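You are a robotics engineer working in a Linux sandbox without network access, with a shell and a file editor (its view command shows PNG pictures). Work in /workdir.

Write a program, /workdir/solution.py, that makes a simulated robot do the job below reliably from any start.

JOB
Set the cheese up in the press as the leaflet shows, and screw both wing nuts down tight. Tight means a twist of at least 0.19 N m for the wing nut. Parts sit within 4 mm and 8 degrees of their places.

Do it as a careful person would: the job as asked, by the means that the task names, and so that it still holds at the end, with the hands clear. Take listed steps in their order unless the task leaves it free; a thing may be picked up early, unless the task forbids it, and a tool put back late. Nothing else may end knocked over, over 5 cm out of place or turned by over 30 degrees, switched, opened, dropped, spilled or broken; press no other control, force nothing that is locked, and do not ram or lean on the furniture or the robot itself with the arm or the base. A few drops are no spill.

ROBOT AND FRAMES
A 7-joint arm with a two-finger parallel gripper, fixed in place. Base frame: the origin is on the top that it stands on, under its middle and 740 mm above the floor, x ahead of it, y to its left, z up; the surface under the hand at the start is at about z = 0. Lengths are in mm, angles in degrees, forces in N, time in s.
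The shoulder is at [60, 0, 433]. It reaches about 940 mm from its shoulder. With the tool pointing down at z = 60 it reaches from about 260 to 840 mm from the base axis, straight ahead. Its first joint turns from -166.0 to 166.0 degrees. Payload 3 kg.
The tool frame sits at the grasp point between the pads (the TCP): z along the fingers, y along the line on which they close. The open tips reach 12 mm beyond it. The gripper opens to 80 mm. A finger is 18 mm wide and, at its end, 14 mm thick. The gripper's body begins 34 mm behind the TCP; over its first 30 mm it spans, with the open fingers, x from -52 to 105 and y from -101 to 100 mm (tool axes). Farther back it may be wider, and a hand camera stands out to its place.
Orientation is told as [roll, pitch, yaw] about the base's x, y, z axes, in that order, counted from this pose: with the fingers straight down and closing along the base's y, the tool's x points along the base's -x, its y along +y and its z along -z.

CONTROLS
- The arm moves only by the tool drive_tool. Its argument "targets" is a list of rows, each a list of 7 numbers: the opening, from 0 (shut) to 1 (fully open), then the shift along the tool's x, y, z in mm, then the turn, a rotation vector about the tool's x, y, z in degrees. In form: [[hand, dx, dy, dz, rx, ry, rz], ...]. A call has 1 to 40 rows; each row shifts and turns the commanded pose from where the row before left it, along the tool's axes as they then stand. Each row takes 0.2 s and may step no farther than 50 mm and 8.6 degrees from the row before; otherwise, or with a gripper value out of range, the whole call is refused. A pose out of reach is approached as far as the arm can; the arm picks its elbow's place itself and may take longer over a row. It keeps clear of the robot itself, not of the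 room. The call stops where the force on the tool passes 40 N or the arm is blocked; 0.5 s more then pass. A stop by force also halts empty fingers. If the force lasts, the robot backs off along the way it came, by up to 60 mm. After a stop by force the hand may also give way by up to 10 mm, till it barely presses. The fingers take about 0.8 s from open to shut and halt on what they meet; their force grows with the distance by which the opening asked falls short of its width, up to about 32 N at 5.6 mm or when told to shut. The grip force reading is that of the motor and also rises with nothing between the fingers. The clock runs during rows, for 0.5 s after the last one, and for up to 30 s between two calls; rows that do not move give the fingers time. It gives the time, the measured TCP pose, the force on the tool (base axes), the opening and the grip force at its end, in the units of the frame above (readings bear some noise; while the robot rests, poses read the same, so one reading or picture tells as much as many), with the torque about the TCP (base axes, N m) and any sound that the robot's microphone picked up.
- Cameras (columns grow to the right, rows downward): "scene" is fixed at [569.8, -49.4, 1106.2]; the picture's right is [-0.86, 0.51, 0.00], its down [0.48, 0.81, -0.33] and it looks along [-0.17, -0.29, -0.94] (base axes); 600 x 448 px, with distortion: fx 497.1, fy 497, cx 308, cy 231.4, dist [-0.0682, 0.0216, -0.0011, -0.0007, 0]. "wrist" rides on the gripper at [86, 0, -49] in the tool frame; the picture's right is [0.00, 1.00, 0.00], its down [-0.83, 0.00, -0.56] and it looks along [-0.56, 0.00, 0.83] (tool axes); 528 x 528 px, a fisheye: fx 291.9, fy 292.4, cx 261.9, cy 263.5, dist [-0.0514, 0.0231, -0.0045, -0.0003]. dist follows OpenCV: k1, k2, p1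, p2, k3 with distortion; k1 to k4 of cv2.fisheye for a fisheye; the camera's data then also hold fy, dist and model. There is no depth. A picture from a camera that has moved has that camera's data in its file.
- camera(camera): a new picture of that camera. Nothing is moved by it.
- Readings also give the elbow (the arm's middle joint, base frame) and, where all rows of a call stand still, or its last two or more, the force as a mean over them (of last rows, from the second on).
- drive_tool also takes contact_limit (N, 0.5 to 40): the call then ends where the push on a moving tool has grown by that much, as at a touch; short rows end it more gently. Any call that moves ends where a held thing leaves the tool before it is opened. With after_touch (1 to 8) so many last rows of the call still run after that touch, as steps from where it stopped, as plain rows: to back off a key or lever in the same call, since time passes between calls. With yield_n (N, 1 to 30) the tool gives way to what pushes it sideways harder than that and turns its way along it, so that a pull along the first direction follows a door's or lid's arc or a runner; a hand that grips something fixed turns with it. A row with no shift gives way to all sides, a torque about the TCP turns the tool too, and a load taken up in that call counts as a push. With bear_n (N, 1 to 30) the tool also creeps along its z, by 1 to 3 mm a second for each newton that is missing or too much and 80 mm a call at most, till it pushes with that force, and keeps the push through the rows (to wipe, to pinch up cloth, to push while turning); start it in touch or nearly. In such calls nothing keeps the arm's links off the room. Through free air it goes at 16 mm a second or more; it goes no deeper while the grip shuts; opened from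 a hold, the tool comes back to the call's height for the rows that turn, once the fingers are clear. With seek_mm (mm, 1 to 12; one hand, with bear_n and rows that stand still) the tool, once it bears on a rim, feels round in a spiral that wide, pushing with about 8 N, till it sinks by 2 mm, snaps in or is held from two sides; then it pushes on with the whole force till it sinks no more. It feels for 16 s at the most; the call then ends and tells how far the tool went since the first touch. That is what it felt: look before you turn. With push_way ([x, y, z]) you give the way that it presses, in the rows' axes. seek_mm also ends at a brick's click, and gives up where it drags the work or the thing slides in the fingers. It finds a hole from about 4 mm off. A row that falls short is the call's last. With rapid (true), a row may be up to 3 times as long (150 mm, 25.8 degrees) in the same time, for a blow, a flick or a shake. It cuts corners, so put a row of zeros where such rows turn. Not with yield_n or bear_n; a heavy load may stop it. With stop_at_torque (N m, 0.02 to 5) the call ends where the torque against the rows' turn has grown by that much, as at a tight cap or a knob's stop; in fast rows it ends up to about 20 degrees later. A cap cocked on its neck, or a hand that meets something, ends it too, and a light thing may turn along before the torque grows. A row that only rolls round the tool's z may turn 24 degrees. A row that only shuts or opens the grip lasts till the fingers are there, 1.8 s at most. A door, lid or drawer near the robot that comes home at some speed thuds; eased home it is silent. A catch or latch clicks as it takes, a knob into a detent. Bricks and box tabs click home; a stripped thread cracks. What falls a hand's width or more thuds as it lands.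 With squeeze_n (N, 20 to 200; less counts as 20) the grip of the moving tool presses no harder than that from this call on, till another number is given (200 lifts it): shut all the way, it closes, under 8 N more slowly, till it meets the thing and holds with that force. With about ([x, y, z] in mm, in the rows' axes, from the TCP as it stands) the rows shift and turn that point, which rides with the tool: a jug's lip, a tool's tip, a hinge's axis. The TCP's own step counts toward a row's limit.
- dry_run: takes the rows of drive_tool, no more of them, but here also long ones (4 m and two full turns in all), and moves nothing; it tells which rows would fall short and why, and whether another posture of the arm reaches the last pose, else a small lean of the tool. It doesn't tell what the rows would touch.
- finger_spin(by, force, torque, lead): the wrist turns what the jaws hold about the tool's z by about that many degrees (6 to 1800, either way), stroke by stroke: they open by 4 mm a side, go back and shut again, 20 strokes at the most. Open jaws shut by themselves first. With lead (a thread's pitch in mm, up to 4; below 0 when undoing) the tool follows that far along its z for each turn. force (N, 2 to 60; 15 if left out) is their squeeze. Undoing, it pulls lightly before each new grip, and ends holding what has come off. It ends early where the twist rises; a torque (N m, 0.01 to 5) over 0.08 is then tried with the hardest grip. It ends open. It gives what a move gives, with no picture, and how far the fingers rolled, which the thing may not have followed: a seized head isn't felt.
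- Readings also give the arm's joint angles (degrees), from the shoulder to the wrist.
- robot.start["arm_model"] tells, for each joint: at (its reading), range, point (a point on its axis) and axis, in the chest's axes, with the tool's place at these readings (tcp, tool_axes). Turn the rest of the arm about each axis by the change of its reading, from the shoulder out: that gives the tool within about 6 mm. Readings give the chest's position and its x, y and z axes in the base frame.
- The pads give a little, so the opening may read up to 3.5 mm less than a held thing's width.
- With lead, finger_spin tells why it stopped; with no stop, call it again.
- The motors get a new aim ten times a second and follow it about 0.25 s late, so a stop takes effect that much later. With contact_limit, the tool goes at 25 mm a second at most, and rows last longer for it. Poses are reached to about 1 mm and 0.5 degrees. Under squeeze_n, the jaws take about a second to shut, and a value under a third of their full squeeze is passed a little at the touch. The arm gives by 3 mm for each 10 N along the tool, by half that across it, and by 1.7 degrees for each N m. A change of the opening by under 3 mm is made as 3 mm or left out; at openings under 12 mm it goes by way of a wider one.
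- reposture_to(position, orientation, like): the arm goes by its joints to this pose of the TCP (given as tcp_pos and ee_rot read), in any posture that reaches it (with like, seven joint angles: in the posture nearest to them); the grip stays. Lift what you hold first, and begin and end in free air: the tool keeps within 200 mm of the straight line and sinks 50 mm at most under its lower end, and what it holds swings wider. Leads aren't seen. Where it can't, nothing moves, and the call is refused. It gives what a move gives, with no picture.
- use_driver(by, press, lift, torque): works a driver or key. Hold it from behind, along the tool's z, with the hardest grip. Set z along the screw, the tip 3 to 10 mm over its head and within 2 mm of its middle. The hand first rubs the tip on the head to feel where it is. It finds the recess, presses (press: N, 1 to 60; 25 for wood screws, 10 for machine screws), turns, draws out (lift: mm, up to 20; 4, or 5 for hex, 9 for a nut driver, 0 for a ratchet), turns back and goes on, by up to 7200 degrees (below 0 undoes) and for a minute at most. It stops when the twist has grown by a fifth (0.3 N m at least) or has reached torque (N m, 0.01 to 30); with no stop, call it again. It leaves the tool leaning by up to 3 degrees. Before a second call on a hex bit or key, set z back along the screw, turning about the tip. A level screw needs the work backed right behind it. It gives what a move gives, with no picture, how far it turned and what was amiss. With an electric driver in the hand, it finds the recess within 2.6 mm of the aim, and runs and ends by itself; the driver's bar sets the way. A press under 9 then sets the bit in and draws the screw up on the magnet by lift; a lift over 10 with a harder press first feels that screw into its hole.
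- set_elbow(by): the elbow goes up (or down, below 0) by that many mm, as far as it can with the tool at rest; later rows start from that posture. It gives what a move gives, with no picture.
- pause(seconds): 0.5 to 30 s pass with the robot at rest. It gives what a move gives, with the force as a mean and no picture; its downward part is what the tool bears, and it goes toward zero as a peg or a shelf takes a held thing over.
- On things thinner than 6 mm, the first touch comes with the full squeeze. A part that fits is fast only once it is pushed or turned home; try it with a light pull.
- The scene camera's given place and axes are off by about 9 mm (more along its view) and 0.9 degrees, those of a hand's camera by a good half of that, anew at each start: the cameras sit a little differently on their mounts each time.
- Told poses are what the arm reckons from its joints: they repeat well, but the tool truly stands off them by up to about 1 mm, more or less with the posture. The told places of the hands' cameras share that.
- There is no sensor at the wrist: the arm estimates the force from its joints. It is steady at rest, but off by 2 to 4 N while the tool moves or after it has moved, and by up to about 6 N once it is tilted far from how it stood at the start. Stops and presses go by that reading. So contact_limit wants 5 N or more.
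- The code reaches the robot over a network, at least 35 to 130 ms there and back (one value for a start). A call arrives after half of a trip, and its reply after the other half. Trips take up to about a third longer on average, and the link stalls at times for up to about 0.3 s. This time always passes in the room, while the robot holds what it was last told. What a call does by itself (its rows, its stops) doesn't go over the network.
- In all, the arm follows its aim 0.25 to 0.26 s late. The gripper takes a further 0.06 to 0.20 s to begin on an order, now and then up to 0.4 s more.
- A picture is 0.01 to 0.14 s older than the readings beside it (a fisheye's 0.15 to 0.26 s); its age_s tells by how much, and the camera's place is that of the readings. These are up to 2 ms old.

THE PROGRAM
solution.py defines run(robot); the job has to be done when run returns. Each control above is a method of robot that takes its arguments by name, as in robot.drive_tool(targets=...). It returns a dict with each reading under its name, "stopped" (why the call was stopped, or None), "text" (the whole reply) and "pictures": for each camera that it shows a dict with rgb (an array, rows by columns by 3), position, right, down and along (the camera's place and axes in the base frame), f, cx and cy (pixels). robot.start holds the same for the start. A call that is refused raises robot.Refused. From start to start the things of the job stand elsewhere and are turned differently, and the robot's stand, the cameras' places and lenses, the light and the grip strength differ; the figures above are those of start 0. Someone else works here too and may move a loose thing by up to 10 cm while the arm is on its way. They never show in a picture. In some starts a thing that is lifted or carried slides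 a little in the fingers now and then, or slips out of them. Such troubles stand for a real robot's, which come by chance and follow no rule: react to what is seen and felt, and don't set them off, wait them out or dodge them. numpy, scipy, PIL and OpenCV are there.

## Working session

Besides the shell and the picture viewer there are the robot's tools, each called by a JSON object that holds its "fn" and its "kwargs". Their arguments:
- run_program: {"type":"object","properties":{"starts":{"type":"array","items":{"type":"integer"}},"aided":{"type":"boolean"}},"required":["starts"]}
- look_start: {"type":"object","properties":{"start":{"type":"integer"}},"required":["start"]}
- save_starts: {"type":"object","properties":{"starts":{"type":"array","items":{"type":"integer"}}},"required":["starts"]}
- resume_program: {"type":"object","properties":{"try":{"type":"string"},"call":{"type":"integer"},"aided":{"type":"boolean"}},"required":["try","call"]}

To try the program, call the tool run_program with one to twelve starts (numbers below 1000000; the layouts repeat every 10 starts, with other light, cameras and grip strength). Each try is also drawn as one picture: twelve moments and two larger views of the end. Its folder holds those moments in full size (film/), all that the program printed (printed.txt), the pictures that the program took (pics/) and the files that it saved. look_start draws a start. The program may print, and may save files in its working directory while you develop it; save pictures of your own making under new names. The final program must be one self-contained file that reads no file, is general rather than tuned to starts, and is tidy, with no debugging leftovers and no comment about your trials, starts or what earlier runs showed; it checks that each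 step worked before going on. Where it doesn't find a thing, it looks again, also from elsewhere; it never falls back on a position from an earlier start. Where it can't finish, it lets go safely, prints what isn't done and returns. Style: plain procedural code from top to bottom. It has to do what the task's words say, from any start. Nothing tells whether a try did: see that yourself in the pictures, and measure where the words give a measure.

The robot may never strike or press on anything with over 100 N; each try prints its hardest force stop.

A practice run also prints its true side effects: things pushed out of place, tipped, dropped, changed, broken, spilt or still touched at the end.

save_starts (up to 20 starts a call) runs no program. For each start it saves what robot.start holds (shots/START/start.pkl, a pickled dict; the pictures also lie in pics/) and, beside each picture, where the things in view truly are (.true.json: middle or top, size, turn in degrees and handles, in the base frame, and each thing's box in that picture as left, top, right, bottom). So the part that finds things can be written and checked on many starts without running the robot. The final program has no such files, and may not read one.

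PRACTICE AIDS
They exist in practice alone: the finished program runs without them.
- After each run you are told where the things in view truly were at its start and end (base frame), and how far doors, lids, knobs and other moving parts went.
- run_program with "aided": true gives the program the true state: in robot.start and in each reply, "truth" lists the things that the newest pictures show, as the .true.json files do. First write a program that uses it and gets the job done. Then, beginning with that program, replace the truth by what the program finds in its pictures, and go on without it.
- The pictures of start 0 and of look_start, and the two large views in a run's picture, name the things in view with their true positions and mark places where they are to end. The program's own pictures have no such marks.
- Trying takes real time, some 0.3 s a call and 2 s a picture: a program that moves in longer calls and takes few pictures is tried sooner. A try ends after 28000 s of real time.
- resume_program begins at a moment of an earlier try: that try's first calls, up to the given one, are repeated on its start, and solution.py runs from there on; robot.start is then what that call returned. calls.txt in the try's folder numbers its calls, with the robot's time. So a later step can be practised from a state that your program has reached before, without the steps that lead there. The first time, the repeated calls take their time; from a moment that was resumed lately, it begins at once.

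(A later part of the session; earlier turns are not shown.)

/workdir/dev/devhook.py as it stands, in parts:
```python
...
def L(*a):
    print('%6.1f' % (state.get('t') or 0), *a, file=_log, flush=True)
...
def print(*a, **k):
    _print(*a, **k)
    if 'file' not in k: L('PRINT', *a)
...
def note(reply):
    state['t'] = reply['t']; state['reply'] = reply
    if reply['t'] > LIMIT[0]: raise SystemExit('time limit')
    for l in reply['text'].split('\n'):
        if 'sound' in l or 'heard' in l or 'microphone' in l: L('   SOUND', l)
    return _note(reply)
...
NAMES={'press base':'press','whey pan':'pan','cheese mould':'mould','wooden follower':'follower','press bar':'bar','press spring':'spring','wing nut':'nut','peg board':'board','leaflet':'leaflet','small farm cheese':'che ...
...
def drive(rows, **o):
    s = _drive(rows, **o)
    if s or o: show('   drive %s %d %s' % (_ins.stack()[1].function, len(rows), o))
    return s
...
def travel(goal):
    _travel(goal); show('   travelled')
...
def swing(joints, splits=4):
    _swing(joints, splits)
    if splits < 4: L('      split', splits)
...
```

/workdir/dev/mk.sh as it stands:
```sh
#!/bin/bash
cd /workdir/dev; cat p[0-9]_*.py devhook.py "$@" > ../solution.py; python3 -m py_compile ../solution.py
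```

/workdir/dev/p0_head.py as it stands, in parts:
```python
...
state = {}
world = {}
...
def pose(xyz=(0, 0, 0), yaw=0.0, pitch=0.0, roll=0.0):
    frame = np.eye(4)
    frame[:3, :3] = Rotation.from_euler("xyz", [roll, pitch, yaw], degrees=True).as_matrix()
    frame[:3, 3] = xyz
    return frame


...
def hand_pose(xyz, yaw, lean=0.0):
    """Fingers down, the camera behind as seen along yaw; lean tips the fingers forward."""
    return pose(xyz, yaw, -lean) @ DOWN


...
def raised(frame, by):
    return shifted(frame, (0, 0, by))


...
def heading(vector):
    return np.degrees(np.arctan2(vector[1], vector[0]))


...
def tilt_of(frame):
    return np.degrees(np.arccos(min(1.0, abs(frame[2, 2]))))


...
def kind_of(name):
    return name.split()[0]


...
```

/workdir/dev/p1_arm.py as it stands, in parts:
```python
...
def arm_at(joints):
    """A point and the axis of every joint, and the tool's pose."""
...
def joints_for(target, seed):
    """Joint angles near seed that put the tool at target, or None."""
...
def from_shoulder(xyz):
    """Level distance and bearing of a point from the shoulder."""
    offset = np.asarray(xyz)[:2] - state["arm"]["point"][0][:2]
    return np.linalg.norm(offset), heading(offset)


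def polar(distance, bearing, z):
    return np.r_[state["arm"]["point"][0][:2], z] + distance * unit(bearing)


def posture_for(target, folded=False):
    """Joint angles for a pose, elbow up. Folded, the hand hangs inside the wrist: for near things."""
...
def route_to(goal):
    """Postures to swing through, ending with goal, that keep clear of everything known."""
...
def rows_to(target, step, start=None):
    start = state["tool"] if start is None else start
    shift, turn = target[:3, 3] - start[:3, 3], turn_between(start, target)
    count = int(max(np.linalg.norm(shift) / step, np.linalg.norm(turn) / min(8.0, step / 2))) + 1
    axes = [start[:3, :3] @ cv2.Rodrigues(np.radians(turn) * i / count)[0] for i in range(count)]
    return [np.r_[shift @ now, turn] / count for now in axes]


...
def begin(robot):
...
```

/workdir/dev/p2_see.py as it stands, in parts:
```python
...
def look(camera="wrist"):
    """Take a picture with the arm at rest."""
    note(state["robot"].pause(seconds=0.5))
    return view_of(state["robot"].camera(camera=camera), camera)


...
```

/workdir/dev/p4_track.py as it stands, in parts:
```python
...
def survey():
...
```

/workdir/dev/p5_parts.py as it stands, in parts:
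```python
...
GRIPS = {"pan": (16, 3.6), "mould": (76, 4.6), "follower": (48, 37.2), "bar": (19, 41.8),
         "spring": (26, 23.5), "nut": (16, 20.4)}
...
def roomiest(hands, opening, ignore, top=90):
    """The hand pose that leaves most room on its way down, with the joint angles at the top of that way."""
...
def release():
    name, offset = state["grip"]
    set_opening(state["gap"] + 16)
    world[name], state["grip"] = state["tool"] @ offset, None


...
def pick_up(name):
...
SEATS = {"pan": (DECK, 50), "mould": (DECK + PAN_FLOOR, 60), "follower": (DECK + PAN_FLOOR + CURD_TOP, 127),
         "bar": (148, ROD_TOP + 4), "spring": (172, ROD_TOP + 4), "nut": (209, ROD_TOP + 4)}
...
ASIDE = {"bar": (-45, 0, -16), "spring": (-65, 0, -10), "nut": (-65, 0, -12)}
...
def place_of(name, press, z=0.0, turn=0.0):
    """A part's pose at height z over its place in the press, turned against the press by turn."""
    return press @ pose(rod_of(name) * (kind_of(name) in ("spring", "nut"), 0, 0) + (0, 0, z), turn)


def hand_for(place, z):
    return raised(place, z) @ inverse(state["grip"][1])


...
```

```bash
cd /workdir/runs; awk '/put_in nut 2/{f=1} f' 020_start22/log.txt | grep -v "opening 64\|opening 0\|check_press\|travelled" | cut -c1-200 | sed 's/{.nut 1.: 240.0, .nut 2.: /{/' | tail -n +12
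```

```text
 352.9       split 3
 356.9       split 3
 359.7 look 28 aim p=[388.4 -29.  252.6] rpy=[ -0.1   0.2 157.9] gap 20.3
 359.7   fit_near check_grip nut 2 p=[389.2 -28.8 237.3] rpy=[  0.1  -0.4 156.9] 0.67 change p=[-0.6 -0.2  1. ] rpy=[ 0.  -0.3 -0.6] TRUE [389.0, -29.0, 250.0] foot 236.0 yaw 157.0 tilt 0
 359.7   fit aim press near p=[546.9 -70.5   0. ] rpy=[ 0.   0.  -9.8] 0.65 change p=[-0.2 -0.7  0. ] rpy=[ 0.  0. -0.] TRUE [546.0, -70.0, 110.0] foot 0.0 yaw 170.0 tilt 0
 365.4 > start_thread nut 2 {'nut 1': 240.0}
 367.7    drive feel_to 17 {'contact_limit': 7.0}: p=[446.8, -53.9, 234.4] rot=[0.0, 0.6, 158.1] F=[0.3, -1.4, -2.1] T=[-0.15, 0.05, -0.23] gap=20.3 q=[-2, -4, -6, 158, -1, 24, -165] stopped in row 9:
 371.8    drive roll 17 {'bear_n': 5}: p=[447.0, -54.0, 233.1] rot=[0.6, -0.2, -81.9] F=[-2.1, -3.6, 5.1] T=[0.26, 0.12, 0.04] gap=20.3 q=[-13, -3, 5, 158, 1, 24, 74] 
 373.6    drive start_thread 8 {'contact_limit': 7}: p=[447.0, -54.0, 233.1] rot=[0.6, -0.2, -81.7] F=[-0.6, -3.6, -0.1] T=[0.24, 0.08, -0.03] gap=20.3 q=[-13, -3, 5, 158, 1, 24, 73] stopped in row 6:
 374.7    opening 36: p=[447.0, -54.0, 233.1] rot=[0.6, -0.2, -81.7] F=[-0.3, -3.7, 0.2] T=[0.23, 0.07, 0.02] gap=36.2 q=[-13, -3, 5, 158, 1, 24, 73] 
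 376.6 > screw_down nut 2 {240.0}
 376.6 > sight_nut nut 2 {240.0}
 381.6 look 29 sight_nut p=[481. -40. 292.] rpy=[ 0.1  0.  22.2] gap 64.3
 381.6   fit sight_nut nut 2  p=[447.5 -53.8 218.2] rpy=[  0.    0.  -81.6] 0.86 change p=[ 0.3 -0.9  1.2] rpy=[0.  0.  1.1] TRUE [447.0, -54.0, 231.0] foot 217.0 yaw -81.0 tilt 0
 386.5    drive feel_to 6 {'contact_limit': 7.0}: p=[448.5, -53.5, 233.4] rot=[-0.3, -0.3, 97.0] F=[-2.1, -0.8, 0.9] T=[-0.08, -0.09, -0.1] gap=64.3 q=[4, -3, -12, 158, -1, 25, -104] 
 388.6 > stroke nut 2 15 0.55 {240.0}
 392.2    drive roll 11 {'stop_at_torque': 0.55}: p=[447.5, -54.3, 232.6] rot=[-0.3, -0.3, -53.4] F=[-3.9, -3.9, 0.9] T=[-0.16, -0.04, -0.01] gap=20.3 q=[-3, -3, -5, 158, -2, 25, 47] 
 397.8 > stroke nut 2 15 0.55 {np.float64(390.9008726767653)}
 400.7    drive roll 12 {'stop_at_torque': 0.55}: p=[447.4, -53.3, 231.3] rot=[0.1, 0.0, -53.1] F=[-3.3, -1.0, -1.0] T=[0.09, -0.01, -0.15] gap=20.3 q=[-4, -3, -4, 158, 0, 25, 46] 
 406.1 > stroke nut 2 15 0.55 {np.float64(569.8024434802692)}
 409.1    drive roll 12 {'stop_at_torque': 0.55}: p=[448.0, -53.7, 230.7] rot=[0.1, 0.0, -53.1] F=[-1.8, -2.0, -1.3] T=[-0.06, -0.08, -0.1] gap=20.3 q=[-4, -2, -4, 158, 0, 25, 45] 
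 414.9 > stroke nut 2 15 0.55 {np.float64(749.9022689472554)}
 418.1    drive roll 13 {'stop_at_torque': 0.55}: p=[447.5, -53.7, 229.6] rot=[0.0, 0.2, -53.0] F=[-0.6, -2.3, -0.4] T=[0.04, 0.03, -0.05] gap=20.3 q=[-4, -2, -4, 158, 0, 25, 45] 
 423.6 > stroke nut 2 15 0.55 {np.float64(930.2017453439606)}
 426.6    drive roll 12 {'stop_at_torque': 0.55}: p=[447.3, -52.6, 229.4] rot=[-0.2, 0.0, -53.2] F=[-3.4, -0.6, 0.1] T=[0.19, -0.09, -0.04] gap=20.3 q=[-4, -2, -3, 158, -1, 25, 46] 
 432.6 > stroke nut 2 15 0.55 {np.float64(1110.3019198769744)}
 435.6    drive roll 12 {'stop_at_torque': 0.55}: p=[447.5, -53.1, 229.1] rot=[0.1, -0.1, -53.0] F=[-4.4, 0.0, 3.1] T=[0.0, -0.1, 0.02] gap=20.3 q=[-4, -2, -3, 158, 0, 24, 46] 
 441.7 > stroke nut 2 15 0.55 {np.float64(1289.8020944094565)}
 444.6    drive roll 12 {'stop_at_torque': 0.55}: p=[447.5, -53.1, 228.4] rot=[-0.2, -0.1, -53.0] F=[-3.9, -0.3, 5.1] T=[0.1, -0.05, -0.15] gap=20.3 q=[-5, -2, -3, 158, -1, 24, 46] 
 450.5 > stroke nut 2 15 0.55 {np.float64(1469.8024434765473)}
 453.5    drive roll 12 {'stop_at_torque': 0.55}: p=[447.6, -52.9, 226.8] rot=[0.0, 0.1, -52.9] F=[-3.1, 2.0, 0.0] T=[0.05, 0.06, -0.11] gap=20.3 q=[-4, -2, -3, 158, 0, 24, 45] 
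 458.9 > stroke nut 2 15 0.55 {np.float64(1649.6024434765473)}
 461.8    drive roll 12 {'stop_at_torque': 0.55}: p=[447.7, -52.7, 226.7] rot=[-0.1, 0.1, -52.8] F=[-0.9, -1.8, 2.2] T=[0.05, 0.1, -0.01] gap=20.3 q=[-5, -2, -3, 158, 0, 24, 45] 
 467.2 > stroke nut 2 2.5 0.5 {np.float64(1829.4022689435335)}
 484.1    drive roll 73 {'stop_at_torque': 0.5}: p=[447.6, -52.5, 225.6] rot=[0.0, -0.1, -52.7] F=[-2.1, 0.8, -0.3] T=[0.01, -0.08, -0.13] gap=20.3 q=[-5, -2, -3, 158, 0, 24, 45] 
 489.7 > stroke nut 2 2.5 0.5 {np.float64(2009.701570810415)}
 509.0    drive roll 73 {'stop_at_torque': 0.5}: p=[447.6, -52.8, 225.4] rot=[0.0, -0.3, -53.2] F=[-1.8, -0.2, 1.6] T=[-0.2, -0.1, -0.13] gap=20.4 q=[-5, -2, -3, 158, -1, 23, 46] 
 514.4 > stroke nut 2 2.5 0.5 {np.float64(2190.201570810415)}
 516.2    drive roll 72 {'stop_at_torque': 0.5}: p=[447.8, -53.2, 225.4] rot=[-0.2, 0.4, 118.7] F=[-0.1, -1.5, 0.6] T=[0.0, 0.02, -0.04] gap=20.4 q=[-1, -2, -7, 158, -1, 23, -126] stopped in row 4: th
 516.2 > is_tight {np.float64(2198.3001745526844)}
 519.0    drive roll 15 {'stop_at_torque': 0.42}: p=[447.8, -53.2, 225.4] rot=[0.0, 0.4, 119.4] F=[-1.3, -2.0, 0.5] T=[0.03, -0.1, -0.04] gap=20.3 q=[-1, -2, -7, 158, -1, 23, -126] stopped in row 4: t
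 522.2    drive roll 15 {'stop_at_torque': 0.42}: p=[447.8, -53.2, 225.4] rot=[0.0, 0.4, 118.8] F=[-2.0, -1.7, -1.2] T=[-0.01, -0.12, -0.12] gap=20.4 q=[-1, -2, -7, 158, -1, 23, -126] stopped in row 6
 523.4 > sight_nut nut 2 {np.float64(2198.3001745526844)}
 529.2 look 30 sight_nut p=[480.4 -39.9 283.9] rpy=[-0.2  0.2 22.4] gap 63.6
 529.2   fit sight_nut nut 2  p=[445.4 -54.3 215.6] rpy=[  0.    0.  119.5] 0.35 change p=[0.2 2.7 6.7] rpy=[0.  0.  0.6] TRUE [448.0, -53.0, 223.0] foot 209.0 yaw 157.0 tilt 0
```

```bash
cd /workdir/runs; for d in 020_start21 020_start26 020_start24; do echo "== $d"; grep -B7 -A9 "PRINT" $d/log.txt | grep -v "check_press\|opening" | cut -c1-190; done
```

```text
== 020_start21
 138.4    travelled: p=[659.5, -474.4, 138.1] rot=[-0.2, -0.1, -45.2] F=[0.1, -2.3, -0.8] T=[0.18, -0.05, 0.16] gap=53.3 q=[-38, 62, -1, 64, 1, 54, 7] 
 139.4 look 14 grip p=[ 659.6 -474.5  138.2] rpy=[ -0.2  -0.1 -45.2] gap 53.3
 139.4   find follower 30 p=[ 660.6 -474.2    0. ] rpy=[0. 0. 0.] 0.86 0.09 0.15 0.14 TRUE [660.0, -474.0, 30.0] foot 0.0 yaw 156.0 tilt 0
 144.4    drive feel_to 11 {'contact_limit': 7.0}: p=[660.1, -474.2, 47.2] rot=[-0.1, 0.0, -45.1] F=[-0.4, -0.7, 1.9] T=[-0.05, 0.04, 0.15] gap=60.5 q=[-38, 76, -1, 53, 1, 51, 6] 
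 148.5 > aim follower 
 150.8 PRINT Trying again: the arm was stopped on its way (the held thing left the tool; the commanded pose is now the measured one).
 150.8 > back_off 
 155.9    drive back_off 7 {'contact_limit': 20}: p=[596.5, -406.7, 234.2] rot=[-0.4, -0.4, -13.9] F=[0.9, 0.5, -1.6] T=[-0.45, -0.19, 0.18] gap=16.1 q=[-37, 35, -1, 99, 0, 46, -23] 
 155.9 > pick_up follower 
 155.9 > grip follower 
 157.3    travelled: p=[597.8, -405.9, 138.2] rot=[-0.2, -0.1, -14.8] F=[-0.3, -2.1, 1.7] T=[-0.02, -0.06, 0.1] gap=16.1 q=[-36, 45, -1, 96, 1, 38, -23] 
 158.3 look 15 grip p=[ 597.7 -406.   138.1] rpy=[ -0.2  -0.1 -14.8] gap 16.1
 158.3   find follower 30 p=[ 599.5 -403.9    0. ] rpy=[0. 0. 0.] 0.9 0.12 TRUE [599.0, -404.0, 30.0] foot 0.0 yaw -127.0 tilt 0
--
 216.0   fit_near check_grip bar p=[ 383.7 -442.4  234.6] rpy=[  0.3   7.6 -43.2] 0.83 change p=[-2.8  0.1 -5.5] rpy=[0.  7.5 0. ] TRUE [385.0, -444.0, 245.0] foot 216.0 yaw -43.0 tilt 8
 216.0   fit aim press near p=[ 353.2 -415.2    0. ] rpy=[  0.    0.  -43.2] 0.77 change p=[ 0.7 -0.   0. ] rpy=[0. 0. 0.] TRUE [353.0, -415.0, 110.0] foot 0.0 yaw 137.0 tilt 0
 221.9 > lead_in bar 
 225.1    drive feel_to 13 {'contact_limit': 7.0}: p=[325.1, -388.4, 233.2] rot=[-0.1, -8.1, -42.9] F=[0.9, -0.2, -1.1] T=[0.09, 0.18, 0.14] gap=41.9 q=[-55, 6, 0, 148, 6, 18, -18] 
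 229.9    drive feel_to 23 {'contact_limit': 7.0}: p=[324.7, -388.5, 176.1] rot=[-0.1, -8.2, -42.8] F=[0.6, -0.8, -1.1] T=[0.1, 0.06, 0.19] gap=41.9 q=[-56, 16, 1, 147, 9, 8, -20] stopped in
 231.0    drive feel_to 4 {'contact_limit': 7.0}: p=[324.7, -388.5, 176.1] rot=[0.0, -7.9, -42.8] F=[0.6, -0.3, -1.6] T=[-0.07, -0.11, 0.33] gap=41.9 q=[-56, 16, 1, 147, 8, 9, -20] stopped i
 231.0 PRINT Trying again: the bar stopped short of its place.
 231.0 > back_off 
 235.9    drive back_off 9 {'contact_limit': 20}: p=[324.8, -388.3, 256.6] rot=[-0.2, -7.3, -42.8] F=[2.1, -0.6, -2.5] T=[-0.01, 0.15, 0.11] gap=41.9 q=[-53, 2, -2, 148, 4, 22, -16] 
 235.9 > aim bar 
 238.2 look 20 aim p=[ 356.1 -417.8  267.4] rpy=[ -0.2  -8.  -43.2] gap 41.9
 238.2   fit_near check_grip bar p=[ 383.6 -443.5  241.9] rpy=[ -0.1   3.2 -43.5] 0.81 change p=[-0.6  0.2 -4.9] rpy=[-0.   3.3 -0. ] TRUE [385.0, -444.0, 252.0] foot 233.0 yaw -43.0 tilt 3
 238.2   fit aim press near p=[ 352.7 -414.7    0. ] rpy=[  0.    0.  -43.2] 0.75 change p=[-0.1  0.   0. ] rpy=[0. 0. 0.] TRUE [353.0, -415.0, 110.0] foot 0.0 yaw 137.0 tilt 0
 243.9 > lead_in bar 
 247.1    drive feel_to 13 {'contact_limit': 7.0}: p=[324.2, -387.2, 234.9] rot=[-0.4, -11.2, -43.2] F=[-1.5, -0.5, 0.7] T=[0.21, -0.06, 0.22] gap=41.9 q=[-53, 6, -2, 150, 9, 13, -20] 
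== 020_start26
  42.3    travelled: p=[799.1, -75.1, 105.6] rot=[0.0, 0.1, 14.9] F=[-0.7, -2.5, 1.0] T=[0.29, -0.12, -0.03] gap=80.0 q=[-5, 61, -1, 71, 1, 48, -21] 
  43.4 look 5 grip p=[798.9 -75.1 105.9] rpy=[-0.   0.1 15. ] gap 80.0
  43.4   find pan 30 p=[ 816.9 -141.4    0. ] rpy=[0. 0. 0.] 0.82 0.14 0.16 0.09 TRUE [817.0, -141.0, 10.0] foot 0.0 yaw -145.0 tilt 0
  48.8    drive feel_to 11 {'contact_limit': 7.0}: p=[799.4, -76.3, 15.7] rot=[0.0, -0.3, 15.0] F=[0.9, -2.3, 0.4] T=[0.29, 0.27, 0.01] gap=26.9 q=[-5, 74, -1, 61, 1, 44, -21] 
  52.8 > aim pan 
  54.4 PRINT Trying again: the arm was stopped on its way (the held thing left the tool; the commanded pose is now the measured one).
  54.4 > back_off 
  59.5    drive back_off 7 {'contact_limit': 20}: p=[785.7, -51.5, 167.6] rot=[-0.3, -0.4, 16.2] F=[-0.2, -1.4, -2.6] T=[0.13, 0.14, -0.16] gap=16.0 q=[-4, 51, 0, 81, 0, 48, -20] 
  59.5 > pick_up pan 
  59.5 > grip pan 
  60.7    travelled: p=[787.6, -51.6, 106.7] rot=[-0.2, 0.0, 15.2] F=[-0.5, -1.0, 0.3] T=[0.16, 0.04, -0.02] gap=16.0 q=[-4, 58, -1, 77, 0, 45, -19] 
  61.8 look 6 grip p=[786.8 -51.5 106. ] rpy=[-0.2  0.  15.2] gap 16.0
  61.8   find pan 30 p=[ 809.4 -120.9    0. ] rpy=[0. 0. 0.] 0.83 0.17 0.11 0.13 TRUE [809.0, -121.0, 10.0] foot 0.0 yaw -143.0 tilt 0
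--
 147.7    travelled: p=[820.1, 63.5, 138.1] rot=[0.1, 0.0, 15.0] F=[0.0, -1.8, -1.2] T=[0.17, 0.04, -0.19] gap=53.8 q=[4, 62, 1, 65, -1, 53, -10] 
 148.8 look 13 grip p=[820.2  63.4 138.1] rpy=[ 0.1  0.  14.9] gap 53.8
 148.8   find follower 30 p=[818.8  63.9   0. ] rpy=[0. 0. 0.] 0.88 0.07 0.11 TRUE [819.0, 64.0, 30.0] foot 0.0 yaw 161.0 tilt 0
 153.8    drive feel_to 11 {'contact_limit': 7.0}: p=[819.1, 63.7, 47.3] rot=[-0.2, 0.1, 15.2] F=[0.1, -0.8, 1.4] T=[0.1, 0.11, -0.03] gap=60.5 q=[4, 75, 1, 55, -1, 50, -10] 
 157.9 > aim follower 
 160.7 PRINT Trying again: the arm was stopped on its way (the held thing left the tool; the commanded pose is now the measured one).
 160.7 > back_off 
 165.8    drive back_off 7 {'contact_limit': 20}: p=[639.3, 47.5, 253.7] rot=[-0.1, -0.4, -12.1] F=[0.9, 0.0, -1.5] T=[0.0, 0.1, -0.18] gap=16.0 q=[5, 20, -1, 121, 0, 39, 17] 
 165.8 > pick_up follower 
 165.8 > grip follower 
 167.1    travelled: p=[638.3, 47.2, 137.9] rot=[-0.2, -0.1, 0.1] F=[0.3, -0.1, -0.6] T=[0.07, 0.16, -0.02] gap=16.0 q=[5, 34, 0, 119, 0, 27, 5] 
 168.2 look 14 grip p=[638.2  47.4 138.1] rpy=[-0.2 -0.1  0. ] gap 16.0
 168.2   find follower 30 p=[643.5  54.6   0. ] rpy=[0. 0. 0.] 0.93 0.09 TRUE [643.0, 55.0, 30.0] foot 0.0 yaw 108.0 tilt 0
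 169.3    travelled: p=[643.2, 54.4, 137.7] rot=[-0.3, 0.0, 0.0] F=[-0.1, -0.9, 0.0] T=[0.13, 0.09, -0.06] gap=16.0 q=[5, 34, 0, 118, -1, 28, 6] 
== 020_start24
  71.5 > grip mould 
  74.2    travelled: p=[548.0, -390.2, 165.9] rot=[0.0, 0.0, -74.9] F=[1.1, 2.0, 1.6] T=[-0.1, 0.07, 0.14] gap=19.2 q=[-38, 36, -1, 110, 1, 34, 36] 
  75.4 look 9 grip p=[ 547.7 -390.4  166.3] rpy=[  0.1  -0.1 -74.9] gap 19.2
  75.4   find mould 30 p=[ 594.4 -377.4    0. ] rpy=[0. 0. 0.] 0.59 0.18 0.18 0.14 0.12 TRUE [594.0, -377.0, 43.0] foot 0.0 yaw 127.0 tilt 0
  80.4    drive feel_to 10 {'contact_limit': 7.0}: p=[545.0, -390.5, 75.7] rot=[0.1, -0.1, -74.9] F=[-0.2, 1.9, 0.9] T=[-0.12, -0.03, 0.11] gap=27.2 q=[-38, 47, -1, 106, 2, 27, 35] 
  81.9 PRINT Trying again: the fingers did not close on the mould.
  81.9 > back_off 
  87.0    drive back_off 7 {'contact_limit': 20}: p=[545.3, -390.0, 136.2] rot=[-0.3, 0.3, -75.3] F=[1.3, -0.9, 1.7] T=[0.21, 0.16, 0.07] gap=16.0 q=[-37, 39, -2, 109, 2, 32, 35] 
  87.0 > pick_up mould 
  87.0 > grip mould 
  88.2    travelled: p=[544.8, -390.9, 166.0] rot=[0.2, -0.1, -75.3] F=[-1.2, 0.7, 2.3] T=[-0.03, -0.13, 0.0] gap=16.0 q=[-37, 35, -2, 110, 2, 34, 35] 
  89.3 look 10 grip p=[ 544.9 -391.   165.8] rpy=[  0.2  -0.1 -75.2] gap 16.0
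  89.3   find mould 30 NONE 0.1 
  89.3   find mould 140 p=[ 545.9 -293.4    0. ] rpy=[0. 0. 0.] 0.95 0.17 0.13 0.12 0.17 TRUE [545.0, -293.0, 43.0] foot 0.0 yaw 126.0 tilt 0
```

```bash
cd /workdir/runs; for d in 020_start2?; do echo "== $d"; grep -h "check_grip\|near p=\|check_seat .*p=\|fit sight" $d/log.txt | grep -v look | sed -E 's/ +/ /g; s/fit_near //; s/ p=\[[^]]*\] rpy=\[[^]]*\] ([01]\.[0-9]+) change/ \1/; s/TRUE.*tilt/tilt/; s/check_//' | awk '{$1="";printf "%s |",$0} NR%3==0{print ""}'; echo; done
```

```text
== 020_start21
 grip pan 0.61 p=[ 3.2 0.8 -4.4] rpy=[ 2.8 -0.4 -0.1] tilt 3 | seat pan 0.74 p=[-0.7 0.9 -0.4] rpy=[-0.2 -0.6 0. ] tilt 0 | grip mould 0.75 p=[-0.2 1.5 0.2] rpy=[ 0.4 -0.2 -0. ] tilt 0 |
 seat mould 0.90 p=[0.9 0.5 0.7] rpy=[-0.1 -0.3 0. ] tilt 0 | grip follower 0.73 p=[0.4 0.7 0.6] rpy=[-0. -0.7 -0. ] tilt 0 | seat follower 0.84 p=[ 0.6 -0.8 0. ] rpy=[-0.3 0. -0. ] tilt 0 |
 grip bar 0.83 p=[-2.8 0.1 -5.5] rpy=[0. 7.5 0. ] tilt 8 | fit aim press near 0.77 p=[ 0.7 -0. 0. ] rpy=[0. 0. 0.] tilt 0 | grip bar 0.81 p=[-0.6 0.2 -4.9] rpy=[-0. 3.3 -0. ] tilt 3 |
 fit aim press near 0.75 p=[-0.1 0. 0. ] rpy=[0. 0. 0.] tilt 0 | seat bar 0.94 p=[1.3 0.8 1.7] rpy=[-0.3 0.2 -0.1] tilt 0 | grip spring 1 0.80 p=[-1. 0.1 1. ] rpy=[-0. -0.3 0. ] tilt 0 |
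 fit aim press near 0.96 p=[0.3 0.7 0. ] rpy=[0. 0. 0.] tilt 0 | seat spring 1 0.94 p=[ 0.5 0.7 -1.5] rpy=[ 0. 0. -0.] tilt 0 | grip spring 2 0.77 p=[ 0.2 -0.4 0.9] rpy=[ 0. 0. -0.] tilt 1 |
 fit aim press near 0.88 p=[-0.3 -0.5 0. ] rpy=[0. 0. 0.] tilt 0 | seat spring 2 0.96 p=[ 2. 0.5 -0.4] rpy=[0. 0. 0.] tilt 0 | grip nut 1 0.81 p=[-1.3 0.6 -2.3] rpy=[-0. 0.4 -0.2] tilt 0 |
 fit aim press near 0.62 p=[-0.1 0.5 0. ] rpy=[0. 0. 0.] tilt 0 | grip nut 2 0.82 p=[0.3 0.6 1. ] rpy=[-0. -4. 0.8] tilt 0 | fit aim press near 0.82 p=[-0.8 -0.7 0. ] rpy=[0. 0. 0.] tilt 0 |
 fit sight_nut nut 2 0.86 p=[-0.1 0.5 1.4] rpy=[ 0. 0. -1.1] tilt 0 | fit sight_nut nut 2 0.43 p=[0.7 1.4 3.5] rpy=[0. 0. 2.4] tilt 0 |
== 020_start22
 grip pan 0.65 p=[ 0.1 -1.3 -2.8] rpy=[-3. -0.1 0. ] tilt 3 | seat pan 0.77 p=[0.2 0.8 0.9] rpy=[0.2 0.2 0. ] tilt 0 | grip mould 0.73 p=[-1.4 0.7 1.3] rpy=[ 0.1 -0.2 -0. ] tilt 0 |
 seat mould 0.89 p=[-0.5 0. 1. ] rpy=[-0.1 0. -0. ] tilt 0 | grip follower 0.78 p=[ 0.4 -0.5 0.4] rpy=[ 0. -1. 0.] tilt 0 | seat follower 0.84 p=[-0.8 0.2 1. ] rpy=[-0.2 0.6 -0. ] tilt 0 |
 grip bar 0.83 p=[ 0.5 -0.1 1.3] rpy=[-0. -0.1 0.3] tilt 0 | fit aim press near 0.85 p=[0.1 0.2 0. ] rpy=[ 0. 0. -0.] tilt 0 | seat bar 0.91 p=[ 1.4 -0.2 1.8] rpy=[-0.4 0.3 -0.2] tilt 0 |
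 grip spring 1 0.72 p=[ 0.6 -0.2 1.3] rpy=[0. 0.2 0. ] tilt 0 | fit aim press near 1.00 p=[-0.4 0.7 0. ] rpy=[ 0. 0. -0.] tilt 0 | seat spring 1 0.95 p=[ 0.2 -0.9 -2.2] rpy=[0. 0. 0.] tilt 0 |
 grip spring 2 0.67 p=[-0.8 1.5 0.9] rpy=[0. 0.8 0. ] tilt 0 | fit aim press near 0.76 p=[0.2 0.4 0. ] rpy=[ 0. 0. -0.] tilt 0 | seat spring 2 0.96 p=[ 1.1 -0.1 -1. ] rpy=[0. 0. 0.] tilt 0 |
 grip nut 1 0.73 p=[-0.3 0.2 0.6] rpy=[ 0. -0.4 -0.1] tilt 0 | fit aim press near 0.78 p=[-0.3 -0.1 0. ] rpy=[ 0. 0. -0.] tilt 0 | grip nut 2 0.67 p=[-0.6 -0.2 1. ] rpy=[ 0. -0.3 -0.6] tilt 0 |
 fit aim press near 0.65 p=[-0.2 -0.7 0. ] rpy=[ 0. 0. -0.] tilt 0 | fit sight_nut nut 2 0.86 p=[ 0.3 -0.9 1.2] rpy=[0. 0. 1.1] tilt 0 | fit sight_nut nut 2 0.35 p=[0.2 2.7 6.7] rpy=[0. 0. 0.6] tilt 0 |

== 020_start23
 grip pan 0.68 p=[ 2.5 0.3 -5. ] rpy=[-3.1 -0.6 0. ] tilt 4 | seat pan 0.79 p=[-1. -1.2 0.3] rpy=[ 0.1 -0.3 -0. ] tilt 0 | grip mould 0.84 p=[0.4 2.1 0.7] rpy=[ 0.5 -0.4 -0. ] tilt 1 |
 seat mould 0.92 p=[0.4 0.1 1. ] rpy=[-0. -0.1 0. ] tilt 0 | grip follower 0.79 p=[-0. -0.2 0.4] rpy=[ 0. -0.6 0. ] tilt 0 | seat follower 0.82 p=[ 0.8 -0.2 -0.3] rpy=[-0.4 -0. 0. ] tilt 0 |
 grip bar 0.74 p=[-0.8 -0.6 1.3] rpy=[-0. -0. 0.3] tilt 0 | fit aim press near 0.86 p=[0.3 0.4 0. ] rpy=[0. 0. 0.] tilt 0 | seat bar 0.89 p=[ 0.8 -0.6 1.1] rpy=[ 0.2 0.1 -0.1] tilt 0 |
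 grip spring 1 0.78 p=[-1.8 0.3 1.1] rpy=[-0. -0.2 -0. ] tilt 0 | fit aim press near 0.80 p=[-0.2 0.2 0. ] rpy=[0. 0. 0.] tilt 0 | seat spring 1 0.90 p=[ 0.3 -0.9 -3.2] rpy=[0. 0. 0.] tilt 2 |
 grip spring 2 0.68 p=[-1.1 -0. 1.1] rpy=[-0. 0.2 0. ] tilt 0 | fit aim press near 0.72 p=[-0.1 0. 0. ] rpy=[0. 0. 0.] tilt 0 | seat spring 2 0.93 p=[ 2.4 -0.3 -2. ] rpy=[ 0. 0. -0.] tilt 0 |
 grip nut 1 0.78 p=[-0.3 0.1 1.6] rpy=[-0. -0.3 0.2] tilt 0 | fit aim press near 0.65 p=[0.4 0.4 0. ] rpy=[0. 0. 0.] tilt 0 | grip nut 2 0.71 p=[ 0.6 -0.1 1.6] rpy=[-0. -1.3 0.1] tilt 0 |
 fit aim press near 0.73 p=[0.3 0. 0. ] rpy=[0. 0. 0.] tilt 0 | fit sight_nut nut 2 0.92 p=[-0.1 -0.8 1.4] rpy=[0. 0. 0.2] tilt 0 | fit sight_nut nut 2 0.30 p=[0.2 0.5 1.1] rpy=[0. 0. 3.7] tilt 0 |

== 020_start24
 grip pan 0.76 p=[ 0.2 0.6 -3.4] rpy=[ 2.5 -0.4 -0. ] tilt 3 | seat pan 0.69 p=[-1.1 1.6 -0. ] rpy=[ 0.1 -0.2 -0. ] tilt 0 | grip mould 0.85 p=[-0.9 2.3 0.4] rpy=[ 0.3 -0. -0. ] tilt 0 |
 seat mould 0.84 p=[ 1.3 -0.5 0.8] rpy=[ 0. -0.3 -0. ] tilt 0 | grip follower 0.79 p=[0.2 1. 1. ] rpy=[ 0. -1. -0.] tilt 0 | seat follower 0.85 p=[-0.5 -0. 0.5] rpy=[0.1 0.2 0. ] tilt 0 |
 grip bar 0.83 p=[-0.2 0.1 1.1] rpy=[-0. -0.2 0.1] tilt 0 | fit aim press near 0.60 p=[-1. 0.2 0. ] rpy=[ 0. 0. -0.] tilt 0 | seat bar 0.89 p=[0.2 0.1 1.5] rpy=[-0. -0.1 -0. ] tilt 0 |
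 grip spring 1 0.71 p=[-0.1 0.6 0.8] rpy=[-0. 0.1 0. ] tilt 0 | fit aim press near 0.85 p=[-0.1 0.2 0. ] rpy=[ 0. 0. -0.] tilt 0 | seat spring 1 0.91 p=[ 2.6 0.5 -3.9] rpy=[ 0. 0. -0.] tilt 2 |
 grip spring 2 0.73 p=[-0.7 -0.5 1.2] rpy=[-0. -0.7 0. ] tilt 0 | fit aim press near 0.69 p=[-0. -0.3 0. ] rpy=[ 0. 0. -0.] tilt 0 | seat spring 2 0.89 p=[-0. -1. -0.8] rpy=[0. 0. 0.] tilt 0 |
 grip nut 1 0.77 p=[ 0. -0.7 0.9] rpy=[ 0. -2. -0.5] tilt 0 | fit aim press near 0.62 p=[ 0.1 -0.6 0. ] rpy=[ 0. 0. -0.] tilt 0 | grip nut 2 0.77 p=[ 0.4 -0.8 1. ] rpy=[ 0. -2.1 -0.2] tilt 0 |
 fit aim press near 0.67 p=[ 0.2 -0.3 0. ] rpy=[ 0. 0. -0.] tilt 0 | fit sight_nut nut 2 0.89 p=[-0.3 -0.7 0.9] rpy=[0. 0. 0.8] tilt 0 | fit sight_nut nut 2 0.35 p=[ 0.4 -0.3 1.5] rpy=[ 0. 0. -0.5] tilt 0 |

== 020_start25
 grip pan 0.67 p=[ 2.4 -1.5 -3.8] rpy=[-4. -0.3 0. ] tilt 4 | seat pan 0.78 p=[-0.5 -0.6 0.6] rpy=[ 0.2 -0.2 -0. ] tilt 0 | grip mould 0.73 p=[-0.3 -1.7 1.4] rpy=[-0.4 -0.5 0. ] tilt 0 |
 seat mould 0.84 p=[1.6 1.7 1.3] rpy=[ 0.1 -0.1 -0. ] tilt 0 | grip follower 0.78 p=[ 0.2 -0.5 0.7] rpy=[-0. -0.9 -0. ] tilt 0 | seat follower 0.82 p=[-0.5 -0.1 -1.3] rpy=[ 0.1 -0.2 -0. ] tilt 0 |
 grip bar 0.70 p=[-0.6 0.2 1.5] rpy=[ 0. -0. -0.1] tilt 0 | fit aim press near 0.92 p=[0.5 0.3 0. ] rpy=[ 0. 0. -0.] tilt 0 | seat bar 0.91 p=[0.3 0.2 1.7] rpy=[-0.9 0.1 -0.1] tilt 0 |
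 grip spring 1 0.68 p=[-0.3 0.8 1.1] rpy=[0. 0.1 0. ] tilt 0 | fit aim press near 0.77 p=[0.2 1.4 0. ] rpy=[ 0. 0. -0.] tilt 0 | seat spring 1 0.80 p=[ 2.5 1. -4.5] rpy=[ 0. 0. -0.] tilt 2 |
 grip spring 2 0.70 p=[-1. 0.7 1.1] rpy=[0. 0.2 0. ] tilt 0 | fit aim press near 0.85 p=[0.6 0.5 0. ] rpy=[ 0. 0. -0.] tilt 0 | seat spring 2 0.98 p=[ 2.4 1.6 -1.7] rpy=[ 0. 0. -0.] tilt 0 |
 grip nut 1 0.78 p=[-0.6 -0. 0.9] rpy=[-0. -1. 0.2] tilt 0 | fit aim press near 0.56 p=[0.2 0.2 0. ] rpy=[ 0. 0. -0.] tilt 0 | grip nut 2 0.81 p=[-0.7 0.2 1.1] rpy=[0. 0.5 0.1] tilt 0 |
 fit aim press near 0.64 p=[ 0.1 -0.6 0. ] rpy=[ 0. 0. -0.] tilt 0 | fit sight_nut nut 2 0.87 p=[-0.8 -0.3 0.9] rpy=[0. 0. 0.] tilt 0 | fit sight_nut nut 2 0.39 p=[0.7 0.3 2.6] rpy=[ 0. 0. -3.6] tilt 0 |

== 020_start26
 grip pan 0.70 p=[ 3.4 0.2 -5.5] rpy=[ 3.6 -0.2 -0. ] tilt 4 | seat pan 0.70 p=[-0.2 0.8 -0.4] rpy=[-0.1 -0.6 0. ] tilt 0 | grip mould 0.78 p=[-0.4 1.2 0.4] rpy=[0.4 0.1 0. ] tilt 0 |
 seat mould 0.90 p=[0.2 0.6 1. ] rpy=[ 0.1 -0. -0. ] tilt 0 | grip follower 0.80 p=[0.6 0.5 0.7] rpy=[ 0. -0.8 -0. ] tilt 0 | seat follower 0.87 p=[-0.1 -0.5 0.2] rpy=[-0.3 0.2 -0. ] tilt 0 |
 grip bar 0.76 p=[ 0.3 -0.5 1.5] rpy=[-0. -0.2 0. ] tilt 0 | fit aim press near 0.93 p=[-0. -0.3 0. ] rpy=[ 0. 0. -0.] tilt 0 | seat bar 0.94 p=[-0.5 0.2 1.7] rpy=[0.2 0.2 0. ] tilt 0 |
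 grip spring 1 0.68 p=[-0.2 0.5 1.5] rpy=[ 0. -0.5 0. ] tilt 0 | fit aim press near 0.81 p=[ 0.1 -0.7 0. ] rpy=[ 0. 0. -0.] tilt 0 | seat spring 1 0.80 p=[ 0.9 -1.2 -3.5] rpy=[ 0. 0. -0.] tilt 2 |
 grip spring 2 0.69 p=[-0.8 -0.9 1.2] rpy=[-0. -0. -0.] tilt 0 | fit aim press near 0.88 p=[ 0.3 -0.4 0. ] rpy=[ 0. 0. -0.] tilt 0 | seat spring 2 0.90 p=[ 1.7 0.4 -2. ] rpy=[ 0. 0. -0.] tilt 0 |
 grip nut 1 0.76 p=[-1.1 -0.6 1.4] rpy=[-0.1 -0.2 1.7] tilt 0 | fit aim press near 0.73 p=[ 0.6 -0.9 0. ] rpy=[ 0. 0. -0.] tilt 0 | grip nut 2 0.82 p=[-2. 0.6 1.9] rpy=[-0. 0.7 0.3] tilt 1 |
 fit aim press near 0.76 p=[ 0.6 -0.5 0. ] rpy=[ 0. 0. -0.] tilt 0 | fit sight_nut nut 2 0.93 p=[-0.9 -1.1 1.7] rpy=[ 0. 0. -0.2] tilt 0 | fit sight_nut nut 2 0.37 p=[-0.3 -1.1 -2.1] rpy=[ 0. 0. -3.1] tilt 0 |
```

```bash
cd /workdir/dev; cat > drop1.py <<'E'

def carry_goal(name):
    kind, press = kind_of(name), world["press"]
    seat, entry = SEATS[kind]
    turns = [from_shoulder(place_of(name, press)[:3, 3])[1] + 165 - heading(press[:3, 0])] if kind == "nut" else [0] if kind == "bar" else range(0, 360, 15)
    hands = [hand_for(place_of(name, press, turn=turn), seat) for turn in turns]
    choice = roomiest(hands, GRIPS[kind][1] + 16, [], entry - seat + 30)
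    spot = raised(choice[0], entry - seat) @ pose(ASIDE.get(kind, (0, 0, -12)))
    return joints_for(raised(spot, 15), choice[1])

def drop_on_way(name, rng, lo=0.05, hi=0.95):
    route = [state["joints"]] + route_to(carry_goal(name))
    L('route', [(arm_at(q)[2][:3, 3].round().tolist()) for q in route])
    lens = np.array([abs(b - a).max() + 30 for a, b in zip(route, route[1:])])
    s = rng.uniform(lo, hi) * lens.sum()
    for a, b, l in zip(route, route[1:], lens):
        if s > l: swing(b); s -= l; continue
        f = s / l
        q = a + (b - a) * f
        swing(q)
        way = arm_at(a + (b - a) * min(1, f + 0.3))[2][:3, 3] - state["tool"][:3, 3]
        way *= min(1, 70 / (np.linalg.norm(way) + 1e-9))
        step = (way / 2) @ state["tool"][:3, :3]
        state["opening"] = 80.0
        note(state["robot"].drive_tool(targets=[[1.0, *map(float, step), 0, 0, 0]] * 2))
        break
    foot = (state["tool"] @ state["grip"][1])[:3, 3]
    L('DROP', name, foot, 'tilt', round(tilt_of(state["tool"])))
    state["grip"] = None
    note(state["robot"].pause(seconds=3))
    return foot

def run(robot):
    begin(robot); state["turned"] = {}
    rng = np.random.default_rng(int(abs(robot.start["pictures"]["wrist"]["f"]) * 1000) % 100000)
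    survey()
    for name in ("spring 1", "nut 1", "spring 2", "nut 2", "bar", "follower", "mould", "pan"):
        try:
            pick_up(name)
            foot = drop_on_way(name, rng)
            drive(rows_to(raised(state["tool"], 40), 20), contact_limit=20)
            d, b = from_shoulder(foot)
            found = []
            for z, yaw, side in ((330, 0, 0), (290, 170, 0), (290, 80, 6)):
                travel(posture_for(hand_pose(polar(np.clip(d, 340, 650), b + side, z), b + yaw)))
                v = look(tag='fallen ' + name)
                found += [o for o in v['truth'] if NAMES.get(o['name']) == kind_of(name)]
            v = look('scene', tag='fallen ' + name)
            found += [o for o in v['truth'] if NAMES.get(o['name']) == kind_of(name)]
            seen = state.setdefault('seen', set())
            for o in found:
                key = (o['name'], *np.round(np.array(o['centre']) / 4))
                if key not in seen and not any(np.hypot(*(np.array(o['centre'][:2]) - f[:2, 3])) < 4 for n, f in world.items() if kind_of(n) == kind_of(name)):
                    seen.add(key); L('LANDED', name, o['centre'], 'tilt', o['tilt'], 'yaw', o['yaw'], o['foot_top_z'], 'moved', round(np.hypot(*(np.array(o['centre'][:2]) - foot[:2]))))
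                    if kind_of(name) in ('bar', 'follower', 'mould', 'pan'): world[name] = pose([*o['centre'][:2], o['foot_top_z'][0]], o['yaw'])
        except Trouble as t:
            print(name, t)
            if state["grip"]: release()
            drive(rows_to(raised(state["tool"], 60), 20), contact_limit=20)
E
./mk.sh drop1.py
```

```text
(no output)
```

{"fn": "run_program", "kwargs": {"starts": [30,31,32,33,37,38], "aided": true}}

```text
start 30: the program ran to its end; ended at 269 s after 156 calls; force stops 1, the hardest at 102 N; side effects: cp nut1 on the floor; picture: runs/021_start30/film.png
truly, at the start (base frame, mm): press base middle [350.0, -434.0, 110.0], turned 138.0 degrees; whey pan middle [513.0, -597.0, 10.0], turned 135.0 degrees; cheese mould middle [595.0, -418.0, 43.0], turned 157.0 degrees; wooden follower middle [725.0, -504.0, 30.0], turned 139.0 degrees; press bar middle [54.0, -272.0, 12.0], turned 149.0 degrees; press spring middle [266.0, -186.0, 28.0], turned 127.0 degrees; press spring middle [217.0, -123.0, 28.0], turned 127.0 degrees; wing nut middle [320.0, -151.0, 24.0], turned 127.0 degrees; wing nut middle [266.0, -79.0, 24.0], turned 127.0 degrees; small farm cheese middle [-148.0, -361.0, 22.0], turned 135.0 degrees
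truly, at the end (base frame, mm): press base middle [350.0, -435.0, 110.0], turned 138.0 degrees; whey pan middle [543.0, -553.0, 10.0], turned 135.0 degrees; cheese mould middle [515.0, -336.0, 55.0], turned 95.0 degrees; wooden follower middle [725.0, -504.0, 30.0], turned 139.0 degrees; press bar middle [54.0, -272.0, 12.0], turned 149.0 degrees; press spring middle [242.0, -319.0, 11.0], turned 176.0 degrees; wing nut middle [292.0, -263.0, 14.0], turned 78.0 degrees; wing nut middle [442.0, 739.0, -731.0], turned -64.0 degrees; leaflet middle [327.0, -760.0, 133.0], turned 129.0 degrees
bar the arm was stopped on its way (the force on the tool passed its limit at 102 N (the readings are from after the stop); the commanded pose is now the measured one)
follower the follower cannot be reached
pan the fingers did not close on the pan

start 31: the program ran to its end; ended at 388 s after 230 calls; force stops 0; side effects: cp nut1 on the floor; picture: runs/021_start31/film.png
truly, at the start (base frame, mm): press base middle [353.0, -415.0, 110.0], turned 137.0 degrees; whey pan middle [513.0, -597.0, 10.0], turned 135.0 degrees; cheese mould middle [574.0, -359.0, 43.0], turned 140.0 degrees; wooden follower middle [700.0, -544.0, 30.0], turned 156.0 degrees; press bar middle [95.0, -241.0, 12.0], turned 144.0 degrees; press spring middle [304.0, -162.0, 28.0], turned 149.0 degrees; press spring middle [235.0, -121.0, 28.0], turned 149.0 degrees; wing nut middle [342.0, -109.0, 24.0], turned 149.0 degrees; wing nut middle [264.0, -63.0, 24.0], turned 149.0 degrees; small farm cheese middle [-148.0, -361.0, 22.0], turned 135.0 degrees; leaflet middle [338.0, -716.0, 133.0], turned 129.0 degrees
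truly, at the end (base frame, mm): press base middle [353.0, -415.0, 110.0], turned 137.0 degrees; whey pan middle [563.0, -484.0, 10.0], turned 142.0 degrees; cheese mould middle [562.0, -353.0, 43.0], turned 134.0 degrees; wooden follower middle [456.0, -292.0, 30.0], turned 117.0 degrees; press bar middle [133.0, -357.0, 12.0], turned -129.0 degrees; press spring middle [340.0, -247.0, 18.0], turned 124.0 degrees; press spring middle [457.0, -220.0, 11.0], turned -85.0 degrees; wing nut middle [424.0, -343.0, 12.0], turned -32.0 degrees; wing nut middle [837.0, 101.0, -730.0], turned -64.0 degrees; peg board middle [285.0, -116.0, 10.0], turned 149.0 degrees

start 32: the program ran to its end; ended at 323 s after 183 calls; force stops 1, the hardest at 40 N; side effects: cp spring0 on the floor; cp nut1 on the floor; picture: runs/021_start32/film.png
truly, at the start (base frame, mm): press base middle [547.0, -70.0, 110.0], turned 170.0 degrees; whey pan middle [787.0, -68.0, 10.0], turned 180.0 degrees; cheese mould middle [709.0, 156.0, 43.0], turned 174.0 degrees; wooden follower middle [905.0, 133.0, 30.0], turned -159.0 degrees; press bar middle [224.0, -162.0, 12.0], turned 169.0 degrees; press spring middle [330.0, 64.0, 28.0], turned -163.0 degrees; press spring middle [253.0, 41.0, 28.0], turned -163.0 degrees; wing nut middle [316.0, 128.0, 24.0], turned -163.0 degrees; wing nut middle [229.0, 102.0, 24.0], turned -163.0 degrees; peg board middle [283.0, 82.0, 10.0], turned -163.0 degrees
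truly, at the end (base frame, mm): press base middle [547.0, -71.0, 110.0], turned 171.0 degrees; whey pan middle [549.0, -42.0, 70.0], turned 139.0 degrees; cheese mould middle [560.0, 78.0, 59.0], turned 155.0 degrees; wooden follower middle [905.0, 134.0, 30.0], turned -159.0 degrees; press bar middle [224.0, -162.0, 12.0], turned 169.0 degrees; press spring middle [523.0, 149.0, 18.0], turned -111.0 degrees; wing nut middle [630.0, 126.0, 14.0], turned 176.0 degrees; peg board middle [283.0, 82.0, 10.0], turned -163.0 degrees
bar the arm was stopped on its way (the force on the tool passed its limit at 40 N (the readings are from after the stop); the commanded pose is now the measured one)
follower there is no free spot for the follower

start 33: the program ran to its end; ended at 368 s after 225 calls; force stops 0; side effects: cp nut1 on the floor; picture: runs/021_start33/film.png
truly, at the start (base frame, mm): press base middle [431.0, -332.0, 110.0], turned 131.0 degrees; whey pan middle [568.0, -568.0, 10.0], turned 154.0 degrees; cheese mould middle [666.0, -304.0, 43.0], turned 132.0 degrees; wooden follower middle [739.0, -449.0, 30.0], turned 139.0 degrees; press bar middle [172.0, -186.0, 12.0], turned 108.0 degrees; press spring middle [340.0, -95.0, 28.0], turned 146.0 degrees; press spring middle [274.0, -50.0, 28.0], turned 146.0 degrees; wing nut middle [380.0, -44.0, 24.0], turned 146.0 degrees; wing nut middle [306.0, 7.0, 24.0], turned 146.0 degrees; peg board middle [324.0, -47.0, 10.0], turned 146.0 degrees; leaflet middle [394.0, -727.0, 133.0], turned 134.0 degrees
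truly, at the end (base frame, mm): press base middle [431.0, -332.0, 110.0], turned 131.0 degrees; whey pan middle [581.0, -513.0, 10.0], turned 153.0 degrees; cheese mould middle [526.0, -251.0, 62.0], turned 163.0 degrees; wooden follower middle [353.0, -506.0, 53.0], turned 92.0 degrees; press bar middle [366.0, -448.0, 36.0], turned -168.0 degrees; press spring middle [294.0, -67.0, 28.0], turned 141.0 degrees; press spring middle [274.0, -50.0, 28.0], turned 146.0 degrees; wing nut middle [475.0, -152.0, 11.0], turned 148.0 degrees; leaflet middle [393.0, -727.0, 133.0], turned 134.0 degrees
spring 2 the fingers met something above the spring

start 37: the program ran to its end; ended at 306 s after 179 calls; force stops 1, the hardest at 40 N; side effects: none; picture: runs/021_start37/film.png
truly, at the start (base frame, mm): press base middle [541.0, -78.0, 110.0], turned -178.0 degrees; whey pan middle [813.0, -90.0, 10.0], turned 159.0 degrees; cheese mould middle [683.0, 132.0, 43.0], turned -170.0 degrees; wooden follower middle [899.0, 144.0, 30.0], turned 180.0 degrees; press bar middle [249.0, -173.0, 12.0], turned -177.0 degrees; press spring middle [387.0, 94.0, 28.0], turned -180.0 degrees; press spring middle [307.0, 94.0, 28.0], turned -180.0 degrees; wing nut middle [392.0, 159.0, 24.0], turned -180.0 degrees; wing nut middle [302.0, 159.0, 24.0], turned -180.0 degrees; peg board middle [347.0, 124.0, 10.0], turned -180.0 degrees
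truly, at the end (base frame, mm): press base middle [539.0, -80.0, 110.0], turned -177.0 degrees; whey pan middle [440.0, 189.0, 17.0], turned -55.0 degrees; cheese mould middle [600.0, 114.0, 43.0], turned 152.0 degrees; wooden follower middle [899.0, 144.0, 30.0], turned 180.0 degrees; press bar middle [249.0, -173.0, 12.0], turned -177.0 degrees; press spring middle [458.0, 33.0, 18.0], turned 156.0 degrees; wing nut middle [538.0, 41.0, 14.0], turned 166.0 degrees; wing nut middle [652.0, 50.0, 10.0], turned 172.0 degrees; peg board middle [346.0, 125.0, 10.0], turned -180.0 degrees
bar the arm was stopped on its way (the force on the tool passed its limit at 40 N (the readings are from after the stop); the commanded pose is now the measured one)
follower there is no free spot for the follower

start 38: the program ran to its end; ended at 342 s after 204 calls; force stops 0; side effects: none; picture: runs/021_start38/film.png
truly, at the start (base frame, mm): press base middle [568.0, 49.0, 110.0], turned 178.0 degrees; whey pan middle [805.0, 27.0, 10.0], turned -172.0 degrees; cheese mould middle [695.0, 235.0, 43.0], turned 159.0 degrees; wooden follower middle [888.0, 230.0, 30.0], turned -168.0 degrees; press bar middle [246.0, -97.0, 12.0], turned 170.0 degrees; press spring middle [328.0, 147.0, 28.0], turned -157.0 degrees; press spring middle [255.0, 116.0, 28.0], turned -157.0 degrees; wing nut middle [307.0, 209.0, 24.0], turned -157.0 degrees; wing nut middle [224.0, 173.0, 24.0], turned -157.0 degrees; small farm cheese middle [150.0, -260.0, 22.0], turned 180.0 degrees
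truly, at the end (base frame, mm): press base middle [568.0, 49.0, 110.0], turned 178.0 degrees; whey pan middle [812.0, 29.0, 10.0], turned -170.0 degrees; cheese mould middle [627.0, 214.0, 43.0], turned 159.0 degrees; wooden follower middle [889.0, 229.0, 30.0], turned -168.0 degrees; press bar middle [567.0, -89.0, 34.0], turned -92.0 degrees; press spring middle [428.0, 200.0, 11.0], turned 77.0 degrees; press spring middle [427.0, 242.0, 11.0], turned 156.0 degrees; wing nut middle [468.0, 169.0, 14.0], turned -170.0 degrees; wing nut middle [464.0, 274.0, 9.0], turned 58.0 degrees; leaflet middle [879.0, -196.0, 133.0], turned -173.0 degrees
follower there is no free spot for the follower
```

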